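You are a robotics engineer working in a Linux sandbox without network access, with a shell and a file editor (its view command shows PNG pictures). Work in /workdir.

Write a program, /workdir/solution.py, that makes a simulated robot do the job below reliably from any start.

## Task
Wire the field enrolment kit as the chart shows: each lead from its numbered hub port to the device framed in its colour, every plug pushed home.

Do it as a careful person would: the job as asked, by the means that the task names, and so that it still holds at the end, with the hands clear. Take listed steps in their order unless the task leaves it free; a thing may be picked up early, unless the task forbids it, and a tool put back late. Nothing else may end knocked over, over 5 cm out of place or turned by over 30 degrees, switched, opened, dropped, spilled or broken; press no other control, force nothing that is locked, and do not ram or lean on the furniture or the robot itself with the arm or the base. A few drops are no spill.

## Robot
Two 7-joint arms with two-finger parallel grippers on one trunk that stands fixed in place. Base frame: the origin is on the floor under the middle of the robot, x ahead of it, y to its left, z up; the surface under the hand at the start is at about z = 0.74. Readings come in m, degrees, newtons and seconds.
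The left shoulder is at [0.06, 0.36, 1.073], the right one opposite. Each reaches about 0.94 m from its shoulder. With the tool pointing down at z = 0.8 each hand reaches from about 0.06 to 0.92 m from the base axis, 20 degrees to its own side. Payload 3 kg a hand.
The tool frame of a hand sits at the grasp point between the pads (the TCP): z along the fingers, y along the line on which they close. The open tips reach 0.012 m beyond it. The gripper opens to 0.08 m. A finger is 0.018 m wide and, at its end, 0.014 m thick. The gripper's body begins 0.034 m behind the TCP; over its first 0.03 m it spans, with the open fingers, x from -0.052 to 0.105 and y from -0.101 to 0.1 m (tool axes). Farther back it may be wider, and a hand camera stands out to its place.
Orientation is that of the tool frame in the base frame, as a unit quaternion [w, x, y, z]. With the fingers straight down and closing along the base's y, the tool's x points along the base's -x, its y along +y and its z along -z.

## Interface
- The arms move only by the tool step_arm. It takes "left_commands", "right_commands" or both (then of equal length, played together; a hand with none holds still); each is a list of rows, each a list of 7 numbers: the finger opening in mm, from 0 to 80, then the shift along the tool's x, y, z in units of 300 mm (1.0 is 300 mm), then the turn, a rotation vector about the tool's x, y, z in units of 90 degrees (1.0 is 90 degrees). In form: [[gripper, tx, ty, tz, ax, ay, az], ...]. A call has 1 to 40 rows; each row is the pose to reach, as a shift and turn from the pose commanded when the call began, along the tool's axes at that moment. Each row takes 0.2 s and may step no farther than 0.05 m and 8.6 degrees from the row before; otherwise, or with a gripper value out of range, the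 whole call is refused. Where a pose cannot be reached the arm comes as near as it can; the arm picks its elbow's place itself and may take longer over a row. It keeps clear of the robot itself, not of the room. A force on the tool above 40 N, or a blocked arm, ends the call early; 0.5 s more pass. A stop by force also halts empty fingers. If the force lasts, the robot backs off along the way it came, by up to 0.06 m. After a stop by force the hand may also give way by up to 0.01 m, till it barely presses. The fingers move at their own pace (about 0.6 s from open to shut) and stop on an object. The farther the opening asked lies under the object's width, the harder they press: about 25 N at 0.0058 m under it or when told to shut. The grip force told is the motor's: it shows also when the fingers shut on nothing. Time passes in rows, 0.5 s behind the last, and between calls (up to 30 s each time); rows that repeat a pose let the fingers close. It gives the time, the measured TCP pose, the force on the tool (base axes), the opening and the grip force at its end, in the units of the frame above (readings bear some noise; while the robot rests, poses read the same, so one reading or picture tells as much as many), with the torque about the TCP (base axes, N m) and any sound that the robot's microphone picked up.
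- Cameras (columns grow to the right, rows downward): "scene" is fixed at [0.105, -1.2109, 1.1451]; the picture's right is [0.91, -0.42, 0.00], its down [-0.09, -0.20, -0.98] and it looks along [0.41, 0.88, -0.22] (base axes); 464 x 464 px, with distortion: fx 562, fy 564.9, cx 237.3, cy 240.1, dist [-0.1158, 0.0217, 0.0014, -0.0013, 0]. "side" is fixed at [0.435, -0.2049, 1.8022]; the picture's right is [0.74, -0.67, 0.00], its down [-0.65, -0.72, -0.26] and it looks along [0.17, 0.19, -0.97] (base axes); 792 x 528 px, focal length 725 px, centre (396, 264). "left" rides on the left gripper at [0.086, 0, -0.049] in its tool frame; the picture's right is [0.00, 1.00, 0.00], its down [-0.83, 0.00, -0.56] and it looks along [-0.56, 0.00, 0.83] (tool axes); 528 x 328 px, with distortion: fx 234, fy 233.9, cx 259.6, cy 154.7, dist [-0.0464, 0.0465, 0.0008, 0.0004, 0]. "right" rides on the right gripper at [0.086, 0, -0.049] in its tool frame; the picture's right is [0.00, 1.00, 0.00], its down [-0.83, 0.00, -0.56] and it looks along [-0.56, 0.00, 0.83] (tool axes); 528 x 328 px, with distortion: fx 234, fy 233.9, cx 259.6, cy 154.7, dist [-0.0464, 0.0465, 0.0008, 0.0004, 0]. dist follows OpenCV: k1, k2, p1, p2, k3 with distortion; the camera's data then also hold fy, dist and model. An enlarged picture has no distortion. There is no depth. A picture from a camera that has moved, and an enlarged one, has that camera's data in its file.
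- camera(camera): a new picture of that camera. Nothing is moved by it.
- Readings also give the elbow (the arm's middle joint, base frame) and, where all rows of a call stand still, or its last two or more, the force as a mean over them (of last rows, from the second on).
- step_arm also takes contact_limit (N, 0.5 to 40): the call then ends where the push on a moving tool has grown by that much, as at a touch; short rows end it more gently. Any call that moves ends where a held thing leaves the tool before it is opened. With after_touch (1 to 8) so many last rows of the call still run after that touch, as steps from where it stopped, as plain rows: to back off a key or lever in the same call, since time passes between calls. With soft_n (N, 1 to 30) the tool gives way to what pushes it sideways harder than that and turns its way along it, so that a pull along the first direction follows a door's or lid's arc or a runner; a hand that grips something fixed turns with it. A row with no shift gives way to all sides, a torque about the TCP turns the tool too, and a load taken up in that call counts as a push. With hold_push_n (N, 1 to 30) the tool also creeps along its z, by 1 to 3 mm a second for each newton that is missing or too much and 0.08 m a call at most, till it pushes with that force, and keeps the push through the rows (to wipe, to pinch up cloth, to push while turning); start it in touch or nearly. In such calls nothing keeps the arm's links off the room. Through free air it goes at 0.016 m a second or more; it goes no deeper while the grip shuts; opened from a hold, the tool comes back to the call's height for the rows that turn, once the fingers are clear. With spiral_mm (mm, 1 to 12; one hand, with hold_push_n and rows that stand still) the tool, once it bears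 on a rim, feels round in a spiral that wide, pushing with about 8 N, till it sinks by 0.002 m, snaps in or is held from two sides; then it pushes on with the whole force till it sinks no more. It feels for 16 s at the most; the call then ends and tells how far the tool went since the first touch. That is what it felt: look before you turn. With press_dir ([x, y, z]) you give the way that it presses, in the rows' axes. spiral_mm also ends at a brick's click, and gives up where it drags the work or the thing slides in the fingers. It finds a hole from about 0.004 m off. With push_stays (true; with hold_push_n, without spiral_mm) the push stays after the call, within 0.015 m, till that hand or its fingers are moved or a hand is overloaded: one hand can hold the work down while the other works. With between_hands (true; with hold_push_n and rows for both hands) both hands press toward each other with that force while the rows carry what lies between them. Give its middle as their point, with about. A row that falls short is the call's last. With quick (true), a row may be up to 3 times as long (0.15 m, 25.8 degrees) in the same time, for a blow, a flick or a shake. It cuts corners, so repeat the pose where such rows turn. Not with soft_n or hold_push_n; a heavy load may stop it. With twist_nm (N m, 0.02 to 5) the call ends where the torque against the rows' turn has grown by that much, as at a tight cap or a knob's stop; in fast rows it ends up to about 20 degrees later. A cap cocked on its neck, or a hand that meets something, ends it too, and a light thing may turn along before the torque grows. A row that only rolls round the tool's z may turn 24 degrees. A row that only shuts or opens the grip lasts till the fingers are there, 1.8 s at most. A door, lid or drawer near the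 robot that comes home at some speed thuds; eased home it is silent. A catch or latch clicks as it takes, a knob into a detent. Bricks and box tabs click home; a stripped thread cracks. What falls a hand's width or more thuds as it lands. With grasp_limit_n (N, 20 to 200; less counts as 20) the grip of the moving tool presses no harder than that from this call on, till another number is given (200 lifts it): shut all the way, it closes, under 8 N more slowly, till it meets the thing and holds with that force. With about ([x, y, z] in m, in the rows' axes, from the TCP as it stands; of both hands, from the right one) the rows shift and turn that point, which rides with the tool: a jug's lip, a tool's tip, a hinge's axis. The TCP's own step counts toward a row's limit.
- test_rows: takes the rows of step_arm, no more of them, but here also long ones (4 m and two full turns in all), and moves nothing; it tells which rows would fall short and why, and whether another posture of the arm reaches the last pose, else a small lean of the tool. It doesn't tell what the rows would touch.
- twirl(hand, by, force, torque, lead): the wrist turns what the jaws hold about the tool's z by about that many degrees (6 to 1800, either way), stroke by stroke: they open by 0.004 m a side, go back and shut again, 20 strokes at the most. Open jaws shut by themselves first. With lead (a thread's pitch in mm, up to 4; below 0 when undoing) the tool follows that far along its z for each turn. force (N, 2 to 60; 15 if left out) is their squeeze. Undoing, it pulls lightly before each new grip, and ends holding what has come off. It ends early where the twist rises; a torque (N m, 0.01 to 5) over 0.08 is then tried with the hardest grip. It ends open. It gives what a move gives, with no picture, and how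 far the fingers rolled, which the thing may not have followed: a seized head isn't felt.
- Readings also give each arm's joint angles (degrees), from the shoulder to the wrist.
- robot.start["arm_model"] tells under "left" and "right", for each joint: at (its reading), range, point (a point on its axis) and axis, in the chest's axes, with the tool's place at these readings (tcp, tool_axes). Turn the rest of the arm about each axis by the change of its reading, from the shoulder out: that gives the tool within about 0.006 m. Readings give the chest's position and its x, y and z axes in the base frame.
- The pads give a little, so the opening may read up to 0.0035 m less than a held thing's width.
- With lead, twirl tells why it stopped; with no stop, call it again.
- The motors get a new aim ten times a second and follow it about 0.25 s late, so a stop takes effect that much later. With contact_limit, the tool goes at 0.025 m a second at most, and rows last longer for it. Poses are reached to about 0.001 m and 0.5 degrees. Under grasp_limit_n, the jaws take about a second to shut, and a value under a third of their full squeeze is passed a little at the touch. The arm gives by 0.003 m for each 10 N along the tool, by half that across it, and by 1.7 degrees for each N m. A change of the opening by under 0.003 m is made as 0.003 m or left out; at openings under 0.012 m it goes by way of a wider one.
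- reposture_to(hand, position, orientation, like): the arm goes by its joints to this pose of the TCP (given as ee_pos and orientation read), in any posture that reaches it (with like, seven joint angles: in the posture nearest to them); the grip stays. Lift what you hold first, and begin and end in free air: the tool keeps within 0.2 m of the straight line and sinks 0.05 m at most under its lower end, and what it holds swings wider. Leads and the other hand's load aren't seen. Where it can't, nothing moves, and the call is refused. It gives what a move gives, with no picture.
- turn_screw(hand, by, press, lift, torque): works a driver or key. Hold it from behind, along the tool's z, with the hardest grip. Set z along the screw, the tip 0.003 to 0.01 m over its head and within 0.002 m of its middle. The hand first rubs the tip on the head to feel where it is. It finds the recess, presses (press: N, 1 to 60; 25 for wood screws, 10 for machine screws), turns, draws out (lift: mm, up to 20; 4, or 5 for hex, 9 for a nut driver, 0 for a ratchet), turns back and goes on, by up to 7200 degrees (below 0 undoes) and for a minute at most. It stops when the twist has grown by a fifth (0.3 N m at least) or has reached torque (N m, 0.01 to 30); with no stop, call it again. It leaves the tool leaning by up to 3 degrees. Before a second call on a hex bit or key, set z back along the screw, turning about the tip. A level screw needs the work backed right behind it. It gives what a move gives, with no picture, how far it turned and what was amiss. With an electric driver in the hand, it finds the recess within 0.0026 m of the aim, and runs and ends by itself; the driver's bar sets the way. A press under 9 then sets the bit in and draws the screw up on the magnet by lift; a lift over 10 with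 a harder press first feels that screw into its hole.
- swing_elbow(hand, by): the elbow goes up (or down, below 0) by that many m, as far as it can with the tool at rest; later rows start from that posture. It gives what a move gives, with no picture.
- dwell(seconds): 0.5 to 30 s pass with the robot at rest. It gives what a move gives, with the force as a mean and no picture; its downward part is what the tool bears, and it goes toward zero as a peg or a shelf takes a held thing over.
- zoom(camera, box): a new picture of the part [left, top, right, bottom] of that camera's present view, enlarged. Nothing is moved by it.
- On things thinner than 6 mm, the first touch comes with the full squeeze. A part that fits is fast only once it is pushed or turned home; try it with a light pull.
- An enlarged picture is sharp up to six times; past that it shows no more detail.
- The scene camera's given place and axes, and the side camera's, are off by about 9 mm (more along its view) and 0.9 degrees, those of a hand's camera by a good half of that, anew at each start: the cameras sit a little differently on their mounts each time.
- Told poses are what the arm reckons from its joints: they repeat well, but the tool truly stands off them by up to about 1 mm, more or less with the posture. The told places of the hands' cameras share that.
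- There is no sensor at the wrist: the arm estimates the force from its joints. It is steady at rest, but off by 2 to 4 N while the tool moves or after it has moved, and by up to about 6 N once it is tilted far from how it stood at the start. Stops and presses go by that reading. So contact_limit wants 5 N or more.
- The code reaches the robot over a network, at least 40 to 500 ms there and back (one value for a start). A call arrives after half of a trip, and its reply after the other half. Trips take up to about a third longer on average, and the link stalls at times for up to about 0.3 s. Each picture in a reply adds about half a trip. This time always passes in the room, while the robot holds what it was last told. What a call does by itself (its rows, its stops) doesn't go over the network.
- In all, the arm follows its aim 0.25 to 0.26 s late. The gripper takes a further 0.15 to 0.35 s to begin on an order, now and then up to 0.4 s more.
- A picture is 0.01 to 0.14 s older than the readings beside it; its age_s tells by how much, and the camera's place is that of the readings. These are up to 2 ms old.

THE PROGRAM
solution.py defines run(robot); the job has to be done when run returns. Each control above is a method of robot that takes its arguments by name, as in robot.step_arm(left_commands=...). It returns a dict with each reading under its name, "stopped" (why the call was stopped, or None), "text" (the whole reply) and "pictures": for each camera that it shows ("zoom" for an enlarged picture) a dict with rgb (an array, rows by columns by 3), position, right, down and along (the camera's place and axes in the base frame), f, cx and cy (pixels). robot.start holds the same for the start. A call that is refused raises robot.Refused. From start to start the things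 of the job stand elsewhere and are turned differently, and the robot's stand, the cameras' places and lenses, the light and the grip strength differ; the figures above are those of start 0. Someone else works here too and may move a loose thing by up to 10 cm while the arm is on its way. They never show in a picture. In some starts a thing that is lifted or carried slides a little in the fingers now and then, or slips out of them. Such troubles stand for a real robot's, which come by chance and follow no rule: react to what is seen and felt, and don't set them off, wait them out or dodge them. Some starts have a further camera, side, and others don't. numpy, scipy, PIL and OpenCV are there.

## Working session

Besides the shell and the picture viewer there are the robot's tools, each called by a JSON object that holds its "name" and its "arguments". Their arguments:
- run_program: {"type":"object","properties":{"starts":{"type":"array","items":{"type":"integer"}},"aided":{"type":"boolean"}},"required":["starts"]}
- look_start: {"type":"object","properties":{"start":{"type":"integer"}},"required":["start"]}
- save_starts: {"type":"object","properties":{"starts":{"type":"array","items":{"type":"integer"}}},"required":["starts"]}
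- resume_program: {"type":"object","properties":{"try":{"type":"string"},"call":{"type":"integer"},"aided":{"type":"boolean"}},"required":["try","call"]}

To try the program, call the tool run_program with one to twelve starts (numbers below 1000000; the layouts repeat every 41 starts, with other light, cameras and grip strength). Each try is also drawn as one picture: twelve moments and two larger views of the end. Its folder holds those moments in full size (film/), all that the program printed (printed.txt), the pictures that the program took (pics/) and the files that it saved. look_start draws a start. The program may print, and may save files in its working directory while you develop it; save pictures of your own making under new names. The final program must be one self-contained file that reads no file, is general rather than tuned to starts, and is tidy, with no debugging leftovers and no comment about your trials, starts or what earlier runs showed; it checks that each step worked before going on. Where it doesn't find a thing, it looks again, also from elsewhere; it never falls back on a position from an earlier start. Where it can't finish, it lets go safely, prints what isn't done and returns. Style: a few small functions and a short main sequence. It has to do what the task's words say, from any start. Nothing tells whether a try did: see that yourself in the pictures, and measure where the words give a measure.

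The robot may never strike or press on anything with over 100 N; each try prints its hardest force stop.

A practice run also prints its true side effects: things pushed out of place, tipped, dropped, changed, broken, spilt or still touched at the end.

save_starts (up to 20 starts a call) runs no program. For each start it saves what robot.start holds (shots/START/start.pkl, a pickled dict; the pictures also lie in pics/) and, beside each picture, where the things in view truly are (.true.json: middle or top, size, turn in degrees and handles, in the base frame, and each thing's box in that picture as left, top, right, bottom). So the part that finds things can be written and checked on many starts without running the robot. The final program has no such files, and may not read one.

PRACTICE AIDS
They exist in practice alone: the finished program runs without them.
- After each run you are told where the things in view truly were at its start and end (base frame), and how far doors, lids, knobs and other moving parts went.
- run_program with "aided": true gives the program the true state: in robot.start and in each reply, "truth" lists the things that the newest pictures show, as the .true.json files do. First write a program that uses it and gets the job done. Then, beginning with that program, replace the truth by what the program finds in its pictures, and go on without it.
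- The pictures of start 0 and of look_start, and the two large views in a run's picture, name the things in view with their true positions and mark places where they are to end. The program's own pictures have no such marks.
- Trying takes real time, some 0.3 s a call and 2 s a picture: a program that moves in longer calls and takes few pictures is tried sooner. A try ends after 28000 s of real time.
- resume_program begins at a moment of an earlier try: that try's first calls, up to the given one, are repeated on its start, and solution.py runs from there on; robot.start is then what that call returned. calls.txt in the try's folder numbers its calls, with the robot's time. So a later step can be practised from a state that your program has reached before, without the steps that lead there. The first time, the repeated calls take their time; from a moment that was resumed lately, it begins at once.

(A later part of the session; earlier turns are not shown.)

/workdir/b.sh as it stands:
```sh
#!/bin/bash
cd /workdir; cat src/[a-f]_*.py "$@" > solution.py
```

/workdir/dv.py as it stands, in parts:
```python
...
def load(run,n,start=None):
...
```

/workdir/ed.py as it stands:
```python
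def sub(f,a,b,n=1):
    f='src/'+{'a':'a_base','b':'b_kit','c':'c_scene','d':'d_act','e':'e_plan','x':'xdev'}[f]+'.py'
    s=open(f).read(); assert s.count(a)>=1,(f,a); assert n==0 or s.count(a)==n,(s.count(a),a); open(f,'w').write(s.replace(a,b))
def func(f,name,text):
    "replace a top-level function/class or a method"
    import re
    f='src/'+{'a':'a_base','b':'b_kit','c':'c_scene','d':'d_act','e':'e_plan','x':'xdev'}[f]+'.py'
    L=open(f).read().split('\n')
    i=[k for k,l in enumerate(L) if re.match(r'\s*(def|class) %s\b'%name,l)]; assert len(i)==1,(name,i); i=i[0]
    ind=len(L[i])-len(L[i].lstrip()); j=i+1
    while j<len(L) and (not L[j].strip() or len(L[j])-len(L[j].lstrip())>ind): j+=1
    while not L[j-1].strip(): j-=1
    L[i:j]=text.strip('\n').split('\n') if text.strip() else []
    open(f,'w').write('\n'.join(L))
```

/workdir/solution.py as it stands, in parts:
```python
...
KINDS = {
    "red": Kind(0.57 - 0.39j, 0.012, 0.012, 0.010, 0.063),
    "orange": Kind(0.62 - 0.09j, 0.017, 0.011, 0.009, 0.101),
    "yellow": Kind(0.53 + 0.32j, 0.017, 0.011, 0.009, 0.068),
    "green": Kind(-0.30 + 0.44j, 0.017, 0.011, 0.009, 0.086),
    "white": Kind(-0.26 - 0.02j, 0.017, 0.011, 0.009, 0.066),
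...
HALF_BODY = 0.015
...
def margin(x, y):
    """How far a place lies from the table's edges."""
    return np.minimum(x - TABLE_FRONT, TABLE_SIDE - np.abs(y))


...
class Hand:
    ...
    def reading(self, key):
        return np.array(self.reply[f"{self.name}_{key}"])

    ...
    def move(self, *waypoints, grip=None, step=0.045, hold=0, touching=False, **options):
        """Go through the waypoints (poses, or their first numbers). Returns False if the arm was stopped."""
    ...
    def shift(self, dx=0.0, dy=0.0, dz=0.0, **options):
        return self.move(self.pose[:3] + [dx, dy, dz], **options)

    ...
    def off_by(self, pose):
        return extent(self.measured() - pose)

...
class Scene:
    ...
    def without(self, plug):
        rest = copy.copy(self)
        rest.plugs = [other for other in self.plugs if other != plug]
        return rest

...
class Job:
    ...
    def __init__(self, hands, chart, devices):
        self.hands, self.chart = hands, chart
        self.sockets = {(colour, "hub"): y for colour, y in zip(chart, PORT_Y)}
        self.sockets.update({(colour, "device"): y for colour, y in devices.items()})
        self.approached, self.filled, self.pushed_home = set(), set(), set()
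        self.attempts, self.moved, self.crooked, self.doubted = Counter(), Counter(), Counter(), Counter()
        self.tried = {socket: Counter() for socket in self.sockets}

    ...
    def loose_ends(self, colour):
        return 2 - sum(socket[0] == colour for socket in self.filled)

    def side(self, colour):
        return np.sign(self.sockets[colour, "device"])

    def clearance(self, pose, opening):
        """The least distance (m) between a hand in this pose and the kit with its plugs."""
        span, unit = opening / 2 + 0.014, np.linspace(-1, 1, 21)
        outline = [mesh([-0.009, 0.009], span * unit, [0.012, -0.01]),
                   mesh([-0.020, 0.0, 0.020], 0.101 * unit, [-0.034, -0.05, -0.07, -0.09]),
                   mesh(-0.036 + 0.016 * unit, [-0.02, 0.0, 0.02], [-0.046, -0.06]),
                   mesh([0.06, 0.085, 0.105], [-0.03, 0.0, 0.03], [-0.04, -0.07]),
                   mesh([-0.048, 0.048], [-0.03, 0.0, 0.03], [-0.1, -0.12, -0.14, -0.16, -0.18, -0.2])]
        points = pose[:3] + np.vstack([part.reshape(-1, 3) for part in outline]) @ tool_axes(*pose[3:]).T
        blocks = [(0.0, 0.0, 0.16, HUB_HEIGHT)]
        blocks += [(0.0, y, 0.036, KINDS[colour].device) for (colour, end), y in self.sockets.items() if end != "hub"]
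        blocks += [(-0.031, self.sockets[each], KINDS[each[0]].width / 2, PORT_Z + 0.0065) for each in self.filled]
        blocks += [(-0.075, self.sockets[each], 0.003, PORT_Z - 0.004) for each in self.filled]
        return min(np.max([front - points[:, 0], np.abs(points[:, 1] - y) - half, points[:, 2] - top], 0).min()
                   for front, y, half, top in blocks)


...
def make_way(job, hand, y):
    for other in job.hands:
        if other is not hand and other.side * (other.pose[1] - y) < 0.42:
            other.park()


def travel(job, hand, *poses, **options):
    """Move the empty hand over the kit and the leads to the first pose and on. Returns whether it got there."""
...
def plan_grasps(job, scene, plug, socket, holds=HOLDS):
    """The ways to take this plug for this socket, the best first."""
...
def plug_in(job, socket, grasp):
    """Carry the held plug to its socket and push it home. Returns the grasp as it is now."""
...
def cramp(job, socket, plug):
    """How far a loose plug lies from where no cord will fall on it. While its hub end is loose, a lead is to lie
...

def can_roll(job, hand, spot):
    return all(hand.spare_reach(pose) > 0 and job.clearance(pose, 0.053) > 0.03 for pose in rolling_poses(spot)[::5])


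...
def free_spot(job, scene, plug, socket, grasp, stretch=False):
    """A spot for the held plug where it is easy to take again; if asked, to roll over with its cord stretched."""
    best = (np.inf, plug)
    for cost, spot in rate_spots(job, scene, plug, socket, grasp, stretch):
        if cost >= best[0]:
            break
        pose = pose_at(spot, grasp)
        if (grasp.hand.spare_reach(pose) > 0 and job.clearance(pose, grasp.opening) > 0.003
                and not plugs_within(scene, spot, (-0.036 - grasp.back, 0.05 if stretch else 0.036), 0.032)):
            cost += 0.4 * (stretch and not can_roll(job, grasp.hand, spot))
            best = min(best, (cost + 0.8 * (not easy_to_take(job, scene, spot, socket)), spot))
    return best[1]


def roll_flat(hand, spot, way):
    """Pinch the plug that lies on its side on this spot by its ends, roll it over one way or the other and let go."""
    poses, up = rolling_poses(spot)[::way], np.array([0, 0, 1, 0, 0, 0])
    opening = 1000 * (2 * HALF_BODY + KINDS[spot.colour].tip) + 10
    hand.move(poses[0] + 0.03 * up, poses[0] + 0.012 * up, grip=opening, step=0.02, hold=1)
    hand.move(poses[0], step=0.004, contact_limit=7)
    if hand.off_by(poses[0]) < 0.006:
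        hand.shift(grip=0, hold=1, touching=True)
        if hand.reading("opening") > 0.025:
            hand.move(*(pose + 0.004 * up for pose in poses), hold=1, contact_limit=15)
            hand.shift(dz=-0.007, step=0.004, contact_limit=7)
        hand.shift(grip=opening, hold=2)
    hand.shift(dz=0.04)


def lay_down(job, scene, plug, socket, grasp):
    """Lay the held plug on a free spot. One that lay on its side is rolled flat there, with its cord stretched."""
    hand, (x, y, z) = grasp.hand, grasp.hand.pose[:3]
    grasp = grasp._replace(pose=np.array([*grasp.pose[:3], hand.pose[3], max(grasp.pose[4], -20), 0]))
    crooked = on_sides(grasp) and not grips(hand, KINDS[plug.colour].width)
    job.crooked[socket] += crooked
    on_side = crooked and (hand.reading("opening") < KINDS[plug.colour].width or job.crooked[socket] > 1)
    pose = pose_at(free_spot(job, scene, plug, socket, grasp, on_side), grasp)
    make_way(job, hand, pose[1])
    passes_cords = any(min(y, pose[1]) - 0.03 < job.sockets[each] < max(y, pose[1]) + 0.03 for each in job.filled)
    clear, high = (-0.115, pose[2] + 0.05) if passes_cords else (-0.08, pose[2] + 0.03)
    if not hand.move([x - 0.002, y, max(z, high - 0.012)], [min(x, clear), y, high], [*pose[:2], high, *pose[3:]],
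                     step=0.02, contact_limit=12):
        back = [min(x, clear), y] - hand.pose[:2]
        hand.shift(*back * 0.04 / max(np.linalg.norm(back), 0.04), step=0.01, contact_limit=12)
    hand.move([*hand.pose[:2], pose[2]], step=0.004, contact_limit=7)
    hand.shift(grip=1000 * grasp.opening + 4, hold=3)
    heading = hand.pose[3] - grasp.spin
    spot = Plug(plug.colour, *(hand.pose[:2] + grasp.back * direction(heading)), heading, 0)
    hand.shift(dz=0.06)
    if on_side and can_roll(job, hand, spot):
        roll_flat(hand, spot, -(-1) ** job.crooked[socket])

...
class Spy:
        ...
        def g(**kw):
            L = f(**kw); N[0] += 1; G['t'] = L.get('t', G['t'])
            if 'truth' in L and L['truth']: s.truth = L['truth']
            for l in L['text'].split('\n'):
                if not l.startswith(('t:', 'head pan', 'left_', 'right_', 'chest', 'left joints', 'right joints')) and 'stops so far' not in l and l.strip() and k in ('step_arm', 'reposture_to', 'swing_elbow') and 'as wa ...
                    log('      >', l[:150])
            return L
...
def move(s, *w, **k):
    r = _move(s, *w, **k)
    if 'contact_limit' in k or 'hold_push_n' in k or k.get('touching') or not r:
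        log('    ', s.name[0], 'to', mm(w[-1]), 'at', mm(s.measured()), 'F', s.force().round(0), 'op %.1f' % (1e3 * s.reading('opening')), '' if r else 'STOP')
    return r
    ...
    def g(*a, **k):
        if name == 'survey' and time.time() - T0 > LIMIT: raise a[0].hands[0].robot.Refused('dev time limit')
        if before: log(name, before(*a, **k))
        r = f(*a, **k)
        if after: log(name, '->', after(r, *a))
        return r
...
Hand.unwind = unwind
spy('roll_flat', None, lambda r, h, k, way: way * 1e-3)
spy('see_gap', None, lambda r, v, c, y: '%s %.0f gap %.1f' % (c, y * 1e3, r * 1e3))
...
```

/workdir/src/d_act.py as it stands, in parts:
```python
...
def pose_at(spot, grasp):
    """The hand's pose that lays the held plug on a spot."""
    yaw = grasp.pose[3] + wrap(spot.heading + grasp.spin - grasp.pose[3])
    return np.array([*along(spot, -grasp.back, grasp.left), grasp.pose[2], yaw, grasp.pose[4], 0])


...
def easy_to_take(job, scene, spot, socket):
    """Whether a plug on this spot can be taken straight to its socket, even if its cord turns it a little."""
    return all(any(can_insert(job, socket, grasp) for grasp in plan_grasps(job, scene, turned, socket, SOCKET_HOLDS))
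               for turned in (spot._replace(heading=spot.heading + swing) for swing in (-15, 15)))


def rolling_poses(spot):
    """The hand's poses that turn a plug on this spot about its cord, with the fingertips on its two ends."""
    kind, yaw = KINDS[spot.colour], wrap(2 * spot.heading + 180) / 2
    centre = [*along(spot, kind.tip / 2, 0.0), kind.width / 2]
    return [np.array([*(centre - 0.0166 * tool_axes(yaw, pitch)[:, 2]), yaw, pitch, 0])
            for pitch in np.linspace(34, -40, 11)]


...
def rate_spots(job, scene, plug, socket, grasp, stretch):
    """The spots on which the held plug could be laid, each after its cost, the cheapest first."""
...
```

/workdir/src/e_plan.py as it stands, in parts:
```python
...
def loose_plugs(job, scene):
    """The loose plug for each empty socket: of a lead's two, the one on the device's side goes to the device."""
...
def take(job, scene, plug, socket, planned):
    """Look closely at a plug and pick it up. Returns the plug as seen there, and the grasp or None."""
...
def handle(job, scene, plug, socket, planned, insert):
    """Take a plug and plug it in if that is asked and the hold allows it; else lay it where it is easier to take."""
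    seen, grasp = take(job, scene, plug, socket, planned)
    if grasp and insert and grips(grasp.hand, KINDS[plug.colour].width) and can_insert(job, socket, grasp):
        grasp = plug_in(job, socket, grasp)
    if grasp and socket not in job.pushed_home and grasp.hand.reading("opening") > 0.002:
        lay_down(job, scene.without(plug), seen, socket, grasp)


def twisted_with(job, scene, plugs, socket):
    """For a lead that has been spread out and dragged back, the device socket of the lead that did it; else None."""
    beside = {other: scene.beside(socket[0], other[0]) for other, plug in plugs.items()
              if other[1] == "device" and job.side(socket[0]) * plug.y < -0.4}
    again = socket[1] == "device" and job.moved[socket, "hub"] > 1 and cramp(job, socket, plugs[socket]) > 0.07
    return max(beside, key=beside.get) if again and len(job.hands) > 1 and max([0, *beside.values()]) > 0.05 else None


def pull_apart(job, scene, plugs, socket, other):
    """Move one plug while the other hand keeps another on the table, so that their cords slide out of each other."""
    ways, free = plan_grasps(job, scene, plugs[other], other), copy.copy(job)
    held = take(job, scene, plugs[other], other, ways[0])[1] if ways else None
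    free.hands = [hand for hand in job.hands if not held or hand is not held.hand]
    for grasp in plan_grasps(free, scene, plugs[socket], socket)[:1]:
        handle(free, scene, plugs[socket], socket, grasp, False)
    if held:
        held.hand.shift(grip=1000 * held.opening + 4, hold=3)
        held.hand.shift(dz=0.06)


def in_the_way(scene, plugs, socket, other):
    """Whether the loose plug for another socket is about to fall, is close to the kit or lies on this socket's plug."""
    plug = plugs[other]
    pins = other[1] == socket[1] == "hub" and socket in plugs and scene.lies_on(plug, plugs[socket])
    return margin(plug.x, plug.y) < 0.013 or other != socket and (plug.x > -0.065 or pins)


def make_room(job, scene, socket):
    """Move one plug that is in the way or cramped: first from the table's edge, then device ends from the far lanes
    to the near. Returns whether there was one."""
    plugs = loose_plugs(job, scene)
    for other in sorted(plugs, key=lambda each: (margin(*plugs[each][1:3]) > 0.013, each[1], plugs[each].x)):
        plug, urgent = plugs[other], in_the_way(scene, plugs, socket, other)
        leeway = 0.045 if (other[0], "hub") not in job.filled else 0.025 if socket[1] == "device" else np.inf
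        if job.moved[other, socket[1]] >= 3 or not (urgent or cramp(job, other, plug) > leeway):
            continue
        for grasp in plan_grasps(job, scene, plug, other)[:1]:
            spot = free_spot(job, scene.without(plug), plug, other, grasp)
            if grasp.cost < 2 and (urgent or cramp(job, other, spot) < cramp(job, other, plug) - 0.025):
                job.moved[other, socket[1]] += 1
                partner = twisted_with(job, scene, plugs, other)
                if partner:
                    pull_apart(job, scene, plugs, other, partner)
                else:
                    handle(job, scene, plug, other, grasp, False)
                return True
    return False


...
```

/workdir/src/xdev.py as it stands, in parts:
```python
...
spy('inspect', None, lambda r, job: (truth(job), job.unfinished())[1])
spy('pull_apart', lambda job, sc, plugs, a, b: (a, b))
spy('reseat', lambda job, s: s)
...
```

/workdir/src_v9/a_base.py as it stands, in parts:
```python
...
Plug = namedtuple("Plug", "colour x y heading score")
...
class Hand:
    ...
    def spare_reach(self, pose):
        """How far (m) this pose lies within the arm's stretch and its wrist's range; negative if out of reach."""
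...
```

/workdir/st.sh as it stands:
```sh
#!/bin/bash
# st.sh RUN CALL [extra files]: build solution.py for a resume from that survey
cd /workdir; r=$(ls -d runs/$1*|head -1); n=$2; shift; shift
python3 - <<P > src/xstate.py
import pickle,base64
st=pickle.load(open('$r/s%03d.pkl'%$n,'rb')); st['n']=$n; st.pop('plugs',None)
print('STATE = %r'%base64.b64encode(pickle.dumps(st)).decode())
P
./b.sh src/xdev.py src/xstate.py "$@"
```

```bash
cd /workdir && grep -c "pull_apart" runs/035*/log.txt | tr '\n' ' '; cp -r src src_v10 && python3 - <<'E'
from ed import *
sub('d','''        self.approached, self.filled, self.pushed_home = set(), set(), set()
        self.attempts, self.moved, self.crooked, self.doubted = Counter(), Counter(), Counter(), Counter()
''','''        self.spread, self.approached, self.filled, self.pushed_home = (set() for _ in range(4))
        self.attempts, self.moved, self.crooked, self.balked, self.doubted = (Counter() for _ in range(5))
''')
sub('d','''    def clearance(self, pose, opening):''','''    def one_handed(self, colour):
        """The same job with only the hand on the side of this colour's device."""
        part = copy.copy(self)
        part.hands = [hand for hand in self.hands if hand.side == self.side(colour)]
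        return part

    def clearance(self, pose, opening):''')
sub('e','''        grasp = plug_in(job, socket, grasp)
''','''        grasp = plug_in(job, socket, grasp)
        job.balked[socket] += socket not in job.pushed_home
''')
func('e','twisted_with','''
def twisted_with(job, scene, plugs, socket):
    """For a lead that has been spread out and dragged back, the device socket of the lead that did it; else None."""
    beside = {other: scene.beside(socket[0], other[0]) for other, plug in plugs.items()
              if other[1] == "device" and job.side(socket[0]) * plug.y < -0.4 < -0.4 * job.side(other[0]) * plug.y}
    dragged = socket in job.spread and job.loose_ends(socket[0]) == 2 and cramp(job, socket, plugs[socket]) > 0.07
    return max(beside, key=beside.get) if dragged and max([0, *beside.values()]) > 0.05 else None
'''.replace(''' and job.side(socket[0]) * plug.y < -0.4 < -0.4 * job.side(other[0]) * plug.y}''',''' and job.side(other[0]) != job.side(socket[0]) and abs(plug.y) > 0.4}'''))
func('e','pull_apart','''
def pull_apart(job, scene, plugs, socket, other):
    """Move one plug while the other hand keeps another on the table, so that their cords slide out of each other.
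    Returns whether each hand could reach the plug on its side."""
    mover, keeper = job.one_handed(socket[0]), job.one_handed(other[0])
    moves, holds = plan_grasps(mover, scene, plugs[socket], socket), plan_grasps(keeper, scene, plugs[other], other)
    if moves and holds:
        make_way(job, holds[0].hand, plugs[other].y)
        held = take(keeper, scene, plugs[other], other, holds[0])[1]
        handle(mover, scene, plugs[socket], socket, moves[0], False)
        if held:
            held.hand.shift(grip=1000 * held.opening + 4, hold=3)
            held.hand.shift(dz=0.06)
    return bool(moves and holds)
''')
func('e','make_room','''
def make_room(job, scene, socket):
    """Move one plug that is in the way or cramped: first from the table's edge, then device ends from the far lanes
    to the near. Slack cords are also pulled away from a port that has balked. Returns whether a plug was moved."""
    plugs, stage = loose_plugs(job, scene), "device" if job.balked[socket] > 1 else socket[1]
    job.spread |= {each for each, plug in plugs.items() if each[1] == "device" and cramp(job, each, plug) < 0.045}
    for other in sorted(plugs, key=lambda each: (margin(*plugs[each][1:3]) > 0.013, each[1], plugs[each].x)):
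        plug, urgent = plugs[other], in_the_way(scene, plugs, socket, other)
        leeway = 0.045 if (other[0], "hub") not in job.filled else 0.025 if stage == "device" else np.inf
        if job.moved[other, stage] >= 3 or not (urgent or cramp(job, other, plug) > leeway):
            continue
        for grasp in plan_grasps(job, scene, plug, other)[:1]:
            spot = free_spot(job, scene.without(plug), plug, other, grasp)
            if grasp.cost < 2 and (urgent or cramp(job, other, spot) < cramp(job, other, plug) - 0.025):
                job.moved[other, stage] += 1
                partner = twisted_with(job, scene, plugs, other)
                if not (partner and pull_apart(job, scene, plugs, other, partner)):
                    handle(job, scene, plug, other, grasp, False)
                return True
    return False
''')
E
awk 'length>120{print FILENAME": "FNR}' src/[a-e]_*.py; sed -n '/^def twisted_with/,/^def pull/p' src/e_plan.py; ./b.sh src/xdev.py && python3 -m py_compile solution.py; cat t_spread.py | head -30; python3 sm.py 030_start33 | head -20
```

```text
runs/035_start43/log.txt:0 runs/035_start48/log.txt:0 runs/035_start53/log.txt:0 runs/035_start56/log.txt:0 runs/035_start58/log.txt:0 runs/035_start59/log.txt:0 runs/035_start63/log.txt:1 runs/035_start66/log.txt:0 runs/035_start74/log.txt:1 runs/035_start78/log.txt:2 runs/035_start80/log.txt:0 runs/035_start87/log.txt:2 def twisted_with(job, scene, plugs, socket):
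    """For a lead that has been spread out and dragged back, the device socket of the lead that did it; else None."""
    beside = {other: scene.beside(socket[0], other[0]) for other, plug in plugs.items()
              if other[1] == "device" and job.side(other[0]) != job.side(socket[0]) and abs(plug.y) > 0.4}
    dragged = socket in job.spread and job.loose_ends(socket[0]) == 2 and cramp(job, socket, plugs[socket]) > 0.07
    return max(beside, key=beside.get) if dragged and max([0, *beside.values()]) > 0.05 else None


def pull_apart(job, scene, plugs, socket, other):
"dry run of the spread phase"
from dv import *
import sys,time
for run in sys.argv[1:]:
    n=min(int(x.split('/s')[-1][:-4]) for x in glob.glob('runs/%s/s[0-9]*.pkl'%run))
    job,sc,views=load(run,n); print(run,n,job.hands[0].frame.round(3))
    sc.plugs=[p for c in S.KINDS for p in [e for e in sc.plugs if e.colour==c][:2]]
    for s,p in sorted(S.loose_plugs(job,sc).items(),key=lambda i:i[1].x):
        if s[1]=='hub': continue
        t=time.time(); g=S.plan_grasps(job,sc,p,s); t1=time.time()-t
        if not g: print('  ',s,'no grasp'); continue
        g=g[0]; g.hand.pose=g.pose; rest=sc.without(p); spot=S.free_spot(job,rest,p,s,g,False)
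        print('  %s (%.0f %.0f %.0f) %s p%.0f b%.0f s%d c%.2f -> (%.0f %.0f %.0f) easy=%d  %.1f %.1fs'%(s[0][:3],p.x*1e3,p.y*1e3,p.heading,g.hand.name[0],g.pose[4],g.back*1e3,g.spin,g.cost,spot.x*1e3,spot.y*1e3,spot.heading,S.easy_to_take(job,rest,spot,s),t1,time.time()-t))
        h=S.loose_plugs(job,sc)[s[0],'hub']; cord=sc.trace(h,.5); d=np.hypot(spot.x-p.x,spot.y-p.y); q=cord[max(int((d-.024)/.004),0)]
        sc.plugs=[x for x in sc.plugs if x.colour!=s[0]]+[spot._replace(score=1),h._replace(x=q[0],y=q[1])]
    P=S.loose_plugs(job,sc); t=time.time()
    print('   order',' '.join('%s(%.0f %.0f)'%(c[:3],P[c,e].x*1e3,P[c,e].y*1e3) for c,e in S.work_order(job,sc) if e=='hub'),'%.1fs'%(time.time()-t))
== runs/030_start33 14 attempts; real 1560 s
   142 ora(-136 269 89) dev A l p14 b10 s0 op16.2 lay-154,520,93
   161 whi(-27 -186 -84) dev A r p25 b0 s90 op28.8 lay-100,-520,-92
   187 red(-11 351 65) dev A l p14 b96 s-35 op2.5 lay-100,475,86
   204 ora(-160 591 93) dev A NOLOOK l p23 b7 s0 op16.2 lay-163,520,94 l p25 b0 s-90 op28.8
   231 blu(-142 -378 -95) dev A r p14 b10 s0 op14.2 lay-154,-475,-91
   250 red(-32 454 57) dev A l p25 b0 s-90 op28.8 lay-100,490,85
   267 red(-141 -46 -107) hub  l p14 b6 s0 op11.2 h0.8/-2 IN
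   291 blu(-138 68 102) hub  r p14 b6 s0 op14.2 h0.5/-2 IN
   315 ora(-143 -5 -105) hub  r p25 b0 s-90 MISS0.0
   331 whi(-107 33 90) hub A r p14 b6 s0 op16.2 lay-109,-30,75
   349 whi(-99 -573 -95) dev A r p14 b6 s0 op16.2 lay-109,-520,-90
   366 ora(-145 -5 -104) hub  l p14 b60 s0 op2.5 lay-118,74,-83
   383 ora(-112 74 -79) hub  r p28 b10 s0 op10.4 lay-190,-149,-90(side)
   401 ora(-189 -146 -89) hub  l p14 b6 s0 op10.4 lay-190,-45,-92(side) rolled-1
```

```bash
cd /workdir && python3 sm.py 035_start59 | cut -c1-130; for r in 63 74 87; do grep -h -A0 "pull_apart" runs/035_start$r/log.txt; done; python3 sm.py 035_start87 | head -14 | cut -c1-130;  python3 sm.py 035_start74 | head -12 | cut -c1-130
```

```text
== runs/035_start59 42 attempts; real 3773 s
   37 gre(-293 186 94) dev A l p14 b6 s0 op16.3 lay-271,520,90
   56 pur(-226 -228 -92) dev A r p14 b6 s0 op19.2 lay-244,-520,-92
   74 red(-179 184 88) dev A l p14 b6 s0 op11.2 lay-181,475,89
   93 yel(-159 -280 -88) dev A r p14 b6 s0 op16.3 lay-199,-520,-92
   113 blu(-90 -254 -98) dev A r p25 b0 s90 op28.8 lay-154,-475,-95
   133 ora(-54 347 81) dev A l p25 b0 s-90 op28.8 lay-100,520,89
   150 whi(-25 -212 -79) dev A r p25 b0 s90 op28.8 lay-100,-520,-90
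   168 red(-187 -67 -93) hub  l p14 b6 s0 op11.0 h-0.5/0 IN
   195 blu(-96 67 77) hub  r p22 b0 s-25 op12.3 lay-136,89,88
   214 blu(-137 88 63) hub  r p14 b6 s0 op12.5 lay-208,104,96(side)
   233 blu(-149 -440 -85) dev A r p14 b6 s0 op12.3 lay-154,-505,-85(side)
   251 whi(-175 4 123) hub A r p14 b6 s0 op15.8 lay-145,15,95
   270 blu(-201 41 96) hub  r p14 b0 s-42 op12.5 lay-163,74,94
   289 gre(-311 -26 -90) hub A l p14 b6 s0 op16.0 lay-226,-15,-90 FORCE
   307 blu(-165 77 65) hub  l p14 b6 s0 op12.3 lay-181,104,92(side)
   326 blu(-181 103 91) hub  r p14 b6 s0 op12.5 lay-190,59,93(side)
   345 ora(-97 -26 -100) hub  l p25 b0 s90 op28.8 lay-118,-59,-92
   363 ora(-117 -61 -88) hub  l p14 b6 s0 op16.0 h-0.2/2 IN
   386 pur(-296 21 100) hub  r p25 b0 s-90 op29.0 lay-271,-59,93
   404 pur(-252 -590 -108) dev A r p28 b10 s0 op19.2 lay-253,-520,-88
   426 pur(-283 -25 94) hub  r p14 b6 s0 op19.0 h0.5/-1 IN
   451 whi(-145 19 98) hub  r p23 b7 s0 op16.3 h0.0/1 IN
   479 gre(-225 -15 -87) hub  l p14 b10 s0 op16.3 h-0.5/0 IN
   504 yel(-273 14 99) hub  r p14 b6 s0 op16.3 h0.3/2 IN
   529 yel(-195 -490 -87) dev  r p14 b10 s0 op16.3 h-0.2/1 IN
   553 ora(-97 502 94) dev  l p14 b10 s0 op16.3 h1.0/0 FAIL lay-109,475,95
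   572 ora(-108 476 72) dev  l p23 b7 s0 op16.0 h0.5/0 IN
   595 whi(-115 -428 -73) dev  r p14 b6 s0 op16.3 h0.0/0 IN
   619 gre(-270 423 97) dev  l p14 b10 s0 op16.3 h0.3/0 h-0.2/0 IN
   651 blu(-161 -484 -82) dev  r p14 b10 s0 op12.3 lay-190,-490,-90(side)
   668 blu(-190 -492 -90) dev  r p14 b6 s0 op12.3 lay-154,-490,-86(side)
   686 blu(-154 -493 -85) dev  r p23 b7 s0 op12.5 lay-190,-490,-90(side)
   706 blu(-190 -492 -94) dev  r p14 b6 s0 op12.3 lay-226,-490,-94(side)
   725 blu(-226 -491 -94) dev  r p14 b10 s0 op12.3 lay-190,-490,-90(side)
   744 blu(-191 -493 -92) dev  r p14 b6 s0 op12.3 lay-226,-490,-94(side)
   762 red(-183 500 66) dev  l p14 b10 s0 op11.2 h0.0/0 IN
   788 pur(-271 -425 -77) dev  r p32 b9 s0 op19.2 h-0.2/0 IN
   815 blu(-191 53 87) hub  r p14 b10 s0 op12.3 lay-226,30,90(side) rolled-1
   839 blu(-239 42 101) hub  r p14 b6 s0 op12.5 lay-244,0,92(side) rolled1
   867 blu(-212 -538 -96) dev A r p23 b7 s0 op14.5 lay-226,-490,-96
   884 blu(-250 16 101) hub  r p23 b7 s0 op14.3 h0.5/0 IN
   911 blu(-225 -532 -115) dev  r p14 b6 s0 op14.3 h-1.0/5 IN
[200 t=554 r=1077] pull_apart (('red', 'device'), ('white', 'device'))
[129 t=348 r=676] pull_apart (('orange', 'device'), ('blue', 'device'))
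[72 t=165 r=301] pull_apart (('purple', 'device'), ('green', 'device'))
--
[398 t=912 r=1716] pull_apart (('white', 'device'), ('green', 'device'))
== runs/035_start87 30 attempts; real 3010 s
   37 pur(-274 -268 -116) dev A r p25 b0 s90 op28.9 lay-253,-520,-91
   55 gre(-252 147 93) dev A l p14 b6 s0 op16.1 lay-253,520,91 l p14 b10 s0 op16.1
   78 pur(-255 -232 -91) dev A r p28 b10 s0 op19.2 lay-253,-520,-91
   97 red(-228 346 96) dev A l p14 b6 s0 op11.0 lay-208,475,92
   114 yel(-144 -256 -89) dev A r p14 b6 s0 op16.1 lay-199,-520,-94
   132 whi(-52 -262 -90) dev A r p25 b0 s90 op28.7 lay-145,-520,-93
   150 ora(-15 191 86) dev A l p32 b0 s-90 op28.7 lay-100,520,90
   167 blu(-12 -195 -82) dev A r p25 b0 s90 op28.7 lay-109,-475,-75
   187 red(-193 -71 -86) hub  l p14 b6 s0 op11.0 h0.5/0 IN
   211 blu(-68 64 81) hub  l p25 b0 s-90 op28.7 lay-127,89,92
   228 blu(-126 91 88) hub  l p14 b6 s0 op14.3 h0.3/0 IN
   251 ora(-89 -24 -89) hub  l p22 b0 s42 op16.1 lay-136,-45,-90
   269 ora(-138 -42 -56) hub  l p14 b6 s0 op16.3 h4.0/-3 IN
== runs/035_start74 26 attempts; real 2790 s
   37 gre(-283 360 91) dev A l p14 b6 s0 op16.1 lay-271,520,89
   54 pur(-242 -282 -94) dev A r p28 b10 s0 op19.0 lay-244,-520,-92
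   74 yel(-144 -261 -90) dev A r p14 b6 s0 op16.1 lay-199,-520,-94
   94 ora(-114 160 93) dev A l p14 b6 s0 op16.1 lay-145,520,95
   111 blu(-122 -112 -94) dev A r p25 b0 s90 op28.6 lay-154,-475,-92 r p14 b6 s0 op14.0
   135 ora(-139 379 89) dev A l p14 b10 s0 op15.9 lay-154,520,91
   154 red(-50 229 81) dev A l p25 b0 s-90 op28.6 lay-100,475,86
   171 whi(-27 -184 -85) dev A r p25 b0 s90 op28.6 lay-100,-520,-92
   189 red(-140 -57 -107) hub  l p14 b3 s0 op10.9 lay-109,-74,-75
   215 ora(-152 -24 -110) hub A l p14 b6 s0 op16.1 lay-190,-45,-94
   234 red(-106 -78 -89) hub  l p14 b6 s0 op10.9 h0.3/0 IN
```

```bash
cd /workdir && python3 - <<'E'
from dv import *
for run,n in (('035_start59',214),('035_start59',668)):
    job,sc,views=load(run,n); print(job.hands[0].frame)
    for h in job.hands:
        print(h.name)
        for x in np.arange(-0.271,-0.09,0.018):
            row=''
            for y in np.linspace(.52,-.52,53):
                sp=S.Plug('blue',x,y,90 if n==214 else -90,0); P=S.rolling_poses(sp)[::5]
                r=[h.spare_reach(p)>0 for p in P]; c=[job.clearance(p,.053)>.03 for p in P]
                row+='.' if all(r) and all(c) else 'c' if all(r) else 'abz'[r.index(False)]
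            print('%4d'%(x*1e3),row)
    break
E
```

```text
[ 0.6843  0.0503  0.7402 -0.0073]
left
-271 aaaaaaaaaaaaaaaaaaaaaaaa..................zzzzzbbaaaa
-253 aaaaaaaaaaaaaaaaaaaaaaaa.................zzzzzbbaaaaa
-235 aaaaaaaaaaaaaaaaaaaaaaaa................zzzzzzbbaaaaa
-216 aaaaaaaaaaaaaaaaaaaaaaaa...............zzzzzzbbbaaaaa
-198 aaaaaaaaaaaaaaaaaaaaaaac..............zzzzzzbbbaaaaaa
-180 aaaaaaaaaaaaaaaaaaaaaaac.............zzzzzzzbbbaaaaaa
-162 aaaaaaaaaaaaaaaaaaaaaacccccccccccccczzzzzzzbbbbaaaaaa
-144 .aaaaaaaaaaaaaaaaaaaaaccccccccccccczzzzzzzbbbbaaaaaaa
-126 ..aaaaaaaaaaaaaaaaaaacccccccccccczzzzzzzzzbbbbaaaaaaa
-108 ccaaaaaaaaaaaaaaaaaacccccccccccczzzzzzzzzbbbbaaaaaaaa
 -90 cccaaaaaaaaaaaaaaaaccccccccccczzzzzzzzzzbbbbaaaaaaaaa
right
-271 aaaaaaaaaabbzzzzz..................aaaaaaaaaaaaaaaaaa
-253 aaaaaaaaaabbbzzzzz.................aaaaaaaaaaaaaaaaaa
-235 aaaaaaaaaaabbzzzzzz................aaaaaaaaaaaaaaaaaa
-216 aaaaaaaaaaabbbzzzzzz...............aaaaaaaaaaaaaaaaaa
-198 aaaaaaaaaaabbbzzzzzzzccc...........aaaaaaaaaaaaaaaaaa
-180 aaaaaaaaaaaabbbzzzzzzzcc............aaaaaaaaaaaaaaaaa
-162 aaaaaaaaaaaabbbbzzzzzzzcccccccccccccaaaaaaaaaaaaaaaaa
-144 aaaaaaaaaaaaabbbzzzzzzzzcccccccccccccaaaaaaaaaaaaaaaa
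-126 aaaaaaaaaaaaabbbbzzzzzzzzcccccccccccccaaaaaaaaaaaaaaa
-108 aaaaaaaaaaaaaabbbbzzzzzzzzzcccccccccccaaaaaaaaaaaaaaa
 -90 aaaaaaaaaaaaaabbbbbzzzzzzzzzcccccccccccaaaaaaaaaaaaaa
```

```bash
cd /workdir && for b in 028 029 035; do python3 sm.py $b "(side)" | awk '/^==/{r=$2;next}{print r, $0}' | cut -c6-140; done
```

```text
028_start27    404 yel(-164 11 51) hub  l p14 b6 s0 op10.3 lay-163,45,85(side)
028_start27    419 yel(-160 39 56) hub  r p14 b6 s0 op10.3 lay-217,45,93(side) rolled1
028_start27    442 yel(-202 36 67) hub  r p14 b10 s0 op10.1 lay-199,0,91(side) rolled-1
028_start27    707 yel(-153 18 80) hub  l p14 b6 s0 op10.3 lay-145,193,106(side) FORCE
028_start27    746 yel(-148 101 79) hub  l p23 b7 s0 op10.3 lay-118,238,101(side)
028_start27    761 yel(-123 213 84) hub  l p14 b10 s0 op19.1 lay-118,163,104(side)
029_start68    559 yel(-162 -352 -64) dev  l p23 b7 s0 op18.9 lay-271,-371,-126(side)
035_start59    214 blu(-137 88 63) hub  r p14 b6 s0 op12.5 lay-208,104,96(side)
035_start59    233 blu(-149 -440 -85) dev A r p14 b6 s0 op12.3 lay-154,-505,-85(side)
035_start59    307 blu(-165 77 65) hub  l p14 b6 s0 op12.3 lay-181,104,92(side)
035_start59    326 blu(-181 103 91) hub  r p14 b6 s0 op12.5 lay-190,59,93(side)
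035_start59    651 blu(-161 -484 -82) dev  r p14 b10 s0 op12.3 lay-190,-490,-90(side)
035_start59    668 blu(-190 -492 -90) dev  r p14 b6 s0 op12.3 lay-154,-490,-86(side)
035_start59    686 blu(-154 -493 -85) dev  r p23 b7 s0 op12.5 lay-190,-490,-90(side)
035_start59    706 blu(-190 -492 -94) dev  r p14 b6 s0 op12.3 lay-226,-490,-94(side)
035_start59    725 blu(-226 -491 -94) dev  r p14 b10 s0 op12.3 lay-190,-490,-90(side)
035_start59    744 blu(-191 -493 -92) dev  r p14 b6 s0 op12.3 lay-226,-490,-94(side)
035_start59    815 blu(-191 53 87) hub  r p14 b10 s0 op12.3 lay-226,30,90(side) rolled-1
035_start59    839 blu(-239 42 101) hub  r p14 b6 s0 op12.5 lay-244,0,92(side) rolled1
```

```bash
cd /workdir && python3 - <<'E'
from ed import *
func('d','can_roll','''
def roller(job, spot):
    """The hand that can best roll a plug on this spot, or None."""
    poses = rolling_poses(spot)[::5]
    spare = {hand: min(map(hand.spare_reach, poses)) for hand in job.hands}
    able = max(spare.values()) > 0 and all(job.clearance(pose, 0.053) > 0.03 for pose in poses)
    return max(spare, key=spare.get) if able else None
''')
sub('d','''            cost += 0.4 * (stretch and not can_roll(job, grasp.hand, spot))''','''            cost += 0.4 * job.crooked[socket] ** 2 * (stretch and not roller(job, spot))''')
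func('d','roll_flat','''
def roll_flat(job, hand, spot, way):
    """Pinch the plug that lies on its side on this spot by its ends, roll it over one way or the other and let go."""
    poses, up = rolling_poses(spot)[::way], np.array([0, 0, 1, 0, 0, 0])
    opening = 1000 * (2 * HALF_BODY + KINDS[spot.colour].tip) + 10
    if not travel(job, hand, poses[0] + 0.04 * up, grip=opening):
        return
    hand.move(poses[0] + 0.012 * up, step=0.02, hold=1)
    hand.move(poses[0], step=0.004, contact_limit=7)
    if hand.off_by(poses[0]) < 0.006:
        hand.shift(grip=0, hold=1, touching=True)
        if hand.reading("opening") > 0.025:
            hand.move(*(pose + 0.004 * up for pose in poses), hold=1, contact_limit=15)
            hand.shift(dz=-0.007, step=0.004, contact_limit=7)
        hand.shift(grip=opening, hold=2)
    hand.shift(dz=0.04)
''')
sub('d','''    if on_side and can_roll(job, hand, spot):
        roll_flat(hand, spot, -(-1) ** job.crooked[socket])''','''    if on_side and roller(job, spot):
        roll_flat(job, roller(job, spot), spot, -(-1) ** job.crooked[socket])''')
sub('x',"lambda r, h, k, way: way * 1e-3","lambda r, job, h, k, way: way * 1e-3")
E
grep -n "can_roll" src/*.py; awk 'length>120{print FILENAME": "FNR}' src/[a-e]_*.py; ./st.sh 035_start59 214 && python3 -m py_compile solution.py; python3 - <<'E'
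from dv import *
import time
for run,n,col,end in (('035_start59',214,'blue','hub'),('035_start59',307,'blue','hub'),('035_start59',668,'blue','device')):
    job,sc,views=load(run,n); sc.plugs=[p for c in S.KINDS for p in [e for e in sc.plugs if e.colour==c][:job.loose_ends(c)]]
    s=(col,end); p=S.loose_plugs(job,sc)[s]; g=S.plan_grasps(job,sc,p,s)[0]; g.hand.pose=g.pose
    for k in (1,2,3):
        job.crooked[s]=k; t=time.time(); sp=S.free_spot(job,sc.without(p),p,s,g,True); r=S.roller(job,sp)
        print(n,k,g.hand.name,np.round([sp.x*1e3,sp.y*1e3,sp.heading]),r and r.name,'%.1fs'%(time.time()-t))
E
```

```text
214 1 right [-208.  104.   96.] None 0.4s
214 2 right [-226.  119.   98.] right 1.7s
214 3 right [-226.  119.   98.] right 1.7s
307 1 right [-181.  -45.   93.] left 0.5s
307 2 right [-181.  -45.   93.] left 0.5s
307 3 right [-181.  -45.   93.] left 0.5s
668 1 right [-154. -490.  -86.] None 2.2s
668 2 right [-154. -490.  -86.] None 5.5s
668 3 right [-154. -490.  -86.] None 9.2s
```

```bash
cd /workdir && python3 - <<'E'
from dv import *
import time
for run,n,col,end in (('035_start59',668,'blue','device'),):
    job,sc,views=load(run,n); sc.plugs=[p for c in S.KINDS for p in [e for e in sc.plugs if e.colour==c][:job.loose_ends(c)]]
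    s=(col,end); p=S.loose_plugs(job,sc)[s]; g=S.plan_grasps(job,sc,p,s)[0]; g.hand.pose=g.pose
    print(sc.plugs)
    R=S.rate_spots(job,sc.without(p),p,s,g,True); print(R[0]); k=0
    for c,sp in R:
        if S.roller(job,sp):
            print(round(c,2),np.round([sp.x*1e3,sp.y*1e3,sp.heading]),S.roller(job,sp).name,g.hand.spare_reach(S.pose_at(sp,g)),S.easy_to_take(job,sc.without(p),sp,s)); k+=1
            if k>4: break
E
```

```text
[Plug(colour='red', x=np.float64(-0.18374453653424308), y=np.float64(0.49970060443895586), heading=np.float64(66.0), score=np.float64(0.9541122612170511)), Plug(colour='blue', x=np.float64(-0.19087769657788936), y=np.float64(0.05563529160116769), heading=np.float64(88.0), score=np.float64(0.9896486376364935)), Plug(colour='blue', x=np.float64(-0.19027348590798587), y=np.float64(-0.4924667717921339), heading=np.float64(-90.0), score=np.float64(0.933983633518219)), Plug(colour='purple', x=np.float64(-0.2712622372161569), y=np.float64(-0.42603129966839964), heading=np.float64(-77.0), score=np.float64(0.984465430403254))]
(np.float64(0.16846198537147522), Plug(colour='blue', x=np.float64(-0.15399999999999991), y=np.float64(-0.4902857142857143), heading=np.float64(-86.13546426231353), score=0))
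3.21 [-253. -238. -102.] left -0.017459942487616276 False
3.27 [-226. -223.  -97.] left -0.008400477474506715 False
3.31 [-235. -223.  -99.] left -0.012894477200688812 False
3.32 [-262. -238. -104.] left -0.021711335201207476 False
3.35 [-244. -223. -101.] left -0.01736852906808059 False
```

```bash
cd /workdir && echo "LIMIT = 650" > src/xlim.py && ./st.sh 035_start59 307 src/xlim.py && python3 -m py_compile solution.py
```

```text
(no output)
```

{"name": "resume_program", "arguments": {"try": "035_start59", "call": 307, "aided": true}}

```text
start 59: the program ran to its end; ended at 756 s after 1 calls; force stops 1, the hardest at 40 N; side effects: none; picture: runs/036_start59/film.png
truly, at the start (base frame, m): red lead middle [0.498, -0.038, 0.743]; red plug middle [0.505, 0.234, 0.746], turned -1.0 degrees; red plug middle [0.491, -0.311, 0.746], turned 179.0 degrees; green lead middle [0.4, -0.037, 0.743]; green plug middle [0.392, 0.235, 0.745], turned 2.0 degrees; green plug middle [0.408, -0.31, 0.745], turned -178.0 degrees; orange lead middle [0.599, 0.127, 0.743]; orange plug middle [0.631, 0.398, 0.745], turned -6.0 degrees; orange plug middle [0.569, -0.143, 0.745], turned 174.0 degrees; yellow lead middle [0.52, 0.044, 0.743]; yellow plug middle [0.515, 0.317, 0.745], turned 1.0 degrees; yellow plug middle [0.525, -0.228, 0.745], turned -179.0 degrees; white lead middle [0.621, 0.137, 0.743]; white plug middle [0.584, 0.406, 0.745], turned 2.0 degrees; white plug middle [0.652, -0.134, 0.745], turned -173.0 degrees; blue lead middle [0.591, 0.065, 0.746]
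truly, at the end (base frame, m): red lead middle [0.506, 0.318, 0.75]; red plug middle [0.669, 0.164, 0.78], turned -90.0 degrees; green lead middle [0.423, 0.304, 0.743]; green plug middle [0.414, 0.574, 0.745], turned -1.0 degrees; green plug middle [0.459, 0.036, 0.745], turned -178.0 degrees; orange lead middle [0.598, 0.296, 0.743]; orange plug middle [0.584, 0.567, 0.745], turned 1.0 degrees; orange plug middle [0.587, 0.026, 0.745], turned 167.0 degrees; yellow lead middle [0.465, -0.211, 0.743]; yellow plug middle [0.413, 0.056, 0.745], turned 10.0 degrees; yellow plug middle [0.484, -0.48, 0.745], turned 176.0 degrees; white lead middle [0.573, -0.206, 0.743]; white plug middle [0.539, 0.064, 0.745], turned 6.0 degrees; white plug middle [0.584, -0.477, 0.745], turned 180.0 degrees; blue lead middle [0.49, -0.139, 0.746]; blue plug middle [0.519, 0.127, 0.747], turned -94.0 degrees
DONE [('orange', 'hub'), ('white', 'hub'), ('green', 'hub'), ('yellow', 'hub'), ('purple', 'hub'), ('blue', 'hub'), ('white', 'device'), ('blue', 'device'), ('yellow', 'device'), ('orange', 'device'), ('red', 'device'), ('green', 'device'), ('purple', 'device')]
```

```bash
cd /workdir; cat runs/036_start59/log.txt | head; cat runs/036_start59/calls.txt | tail -3; tail -3 solution.py | cut -c1-100
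```

```text
[308 t=756 r=1095] DONE [('orange', 'hub'), ('white', 'hub'), ('green', 'hub'), ('yellow', 'hub'), ('purple', 'hub'), ('blue', 'hub'), ('white', 'device'), ('blue', 'device'), ('yellow', 'device'), ('orange', 'device'), ('red', 'device'), ('green', 'device'), ('purple', 'device')]
306 751.7 s step_arm
307 751.8 s camera
308 756.4 s step_arm
    log('DONE', job and job.unfinished()); print('DONE', job and job.unfinished())
STATE = 'gASVrwMAAAAAAAB9lCiMBWhhbmRzlF2UKIwEbGVmdJSMFm51bXB5Ll9jb3JlLm11bHRpYXJyYXmUjAxfcmVjb25zdHJ
LIMIT = 650
```

{"name": "resume_program", "arguments": {"try": "035_start59", "call": 307, "aided": true}}

```text
start 59: the program ran to its end; ended at 1260 s after 210 calls; force stops 1, the hardest at 40 N; side effects: none; picture: runs/037_start59/film.png
truly, at the start (base frame, m): red lead middle [0.498, -0.038, 0.743]; red plug middle [0.505, 0.234, 0.746], turned -1.0 degrees; red plug middle [0.491, -0.311, 0.746], turned 179.0 degrees; green lead middle [0.4, -0.037, 0.743]; green plug middle [0.392, 0.235, 0.745], turned 2.0 degrees; green plug middle [0.408, -0.31, 0.745], turned -178.0 degrees; orange lead middle [0.599, 0.127, 0.743]; orange plug middle [0.631, 0.398, 0.745], turned -6.0 degrees; orange plug middle [0.569, -0.143, 0.745], turned 174.0 degrees; yellow lead middle [0.52, 0.044, 0.743]; yellow plug middle [0.515, 0.317, 0.745], turned 1.0 degrees; yellow plug middle [0.525, -0.228, 0.745], turned -179.0 degrees; white lead middle [0.621, 0.137, 0.743]; white plug middle [0.584, 0.406, 0.745], turned 2.0 degrees; white plug middle [0.652, -0.134, 0.745], turned -173.0 degrees; blue lead middle [0.591, 0.065, 0.746]
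truly, at the end (base frame, m): red lead middle [0.506, 0.317, 0.75]; red plug middle [0.508, 0.565, 0.746], turned -16.0 degrees; red plug middle [0.669, 0.164, 0.78], turned -90.0 degrees; green lead middle [0.424, 0.303, 0.743]; green plug middle [0.414, 0.574, 0.745], turned -2.0 degrees; green plug middle [0.46, 0.035, 0.745], turned -177.0 degrees; orange lead middle [0.564, 0.296, 0.75]; orange plug middle [0.588, 0.55, 0.745], turned 5.0 degrees; orange plug middle [0.669, 0.126, 0.78], turned -90.0 degrees; yellow lead middle [0.464, -0.211, 0.743]; yellow plug middle [0.413, 0.056, 0.745], turned 10.0 degrees; yellow plug middle [0.484, -0.48, 0.745], turned 175.0 degrees; white lead middle [0.574, -0.206, 0.743]; white plug middle [0.539, 0.064, 0.745], turned 9.0 degrees; white plug middle [0.584, -0.478, 0.745], turned 180.0 degrees; blue lead middle [0.517, -0.133, 0.746]
DONE [('orange', 'hub'), ('white', 'hub'), ('green', 'hub'), ('yellow', 'hub'), ('purple', 'hub'), ('blue', 'hub'), ('white', 'device'), ('blue', 'device'), ('yellow', 'device'), ('orange', 'device'), ('red', 'device'), ('green', 'device'), ('purple', 'device')]
```

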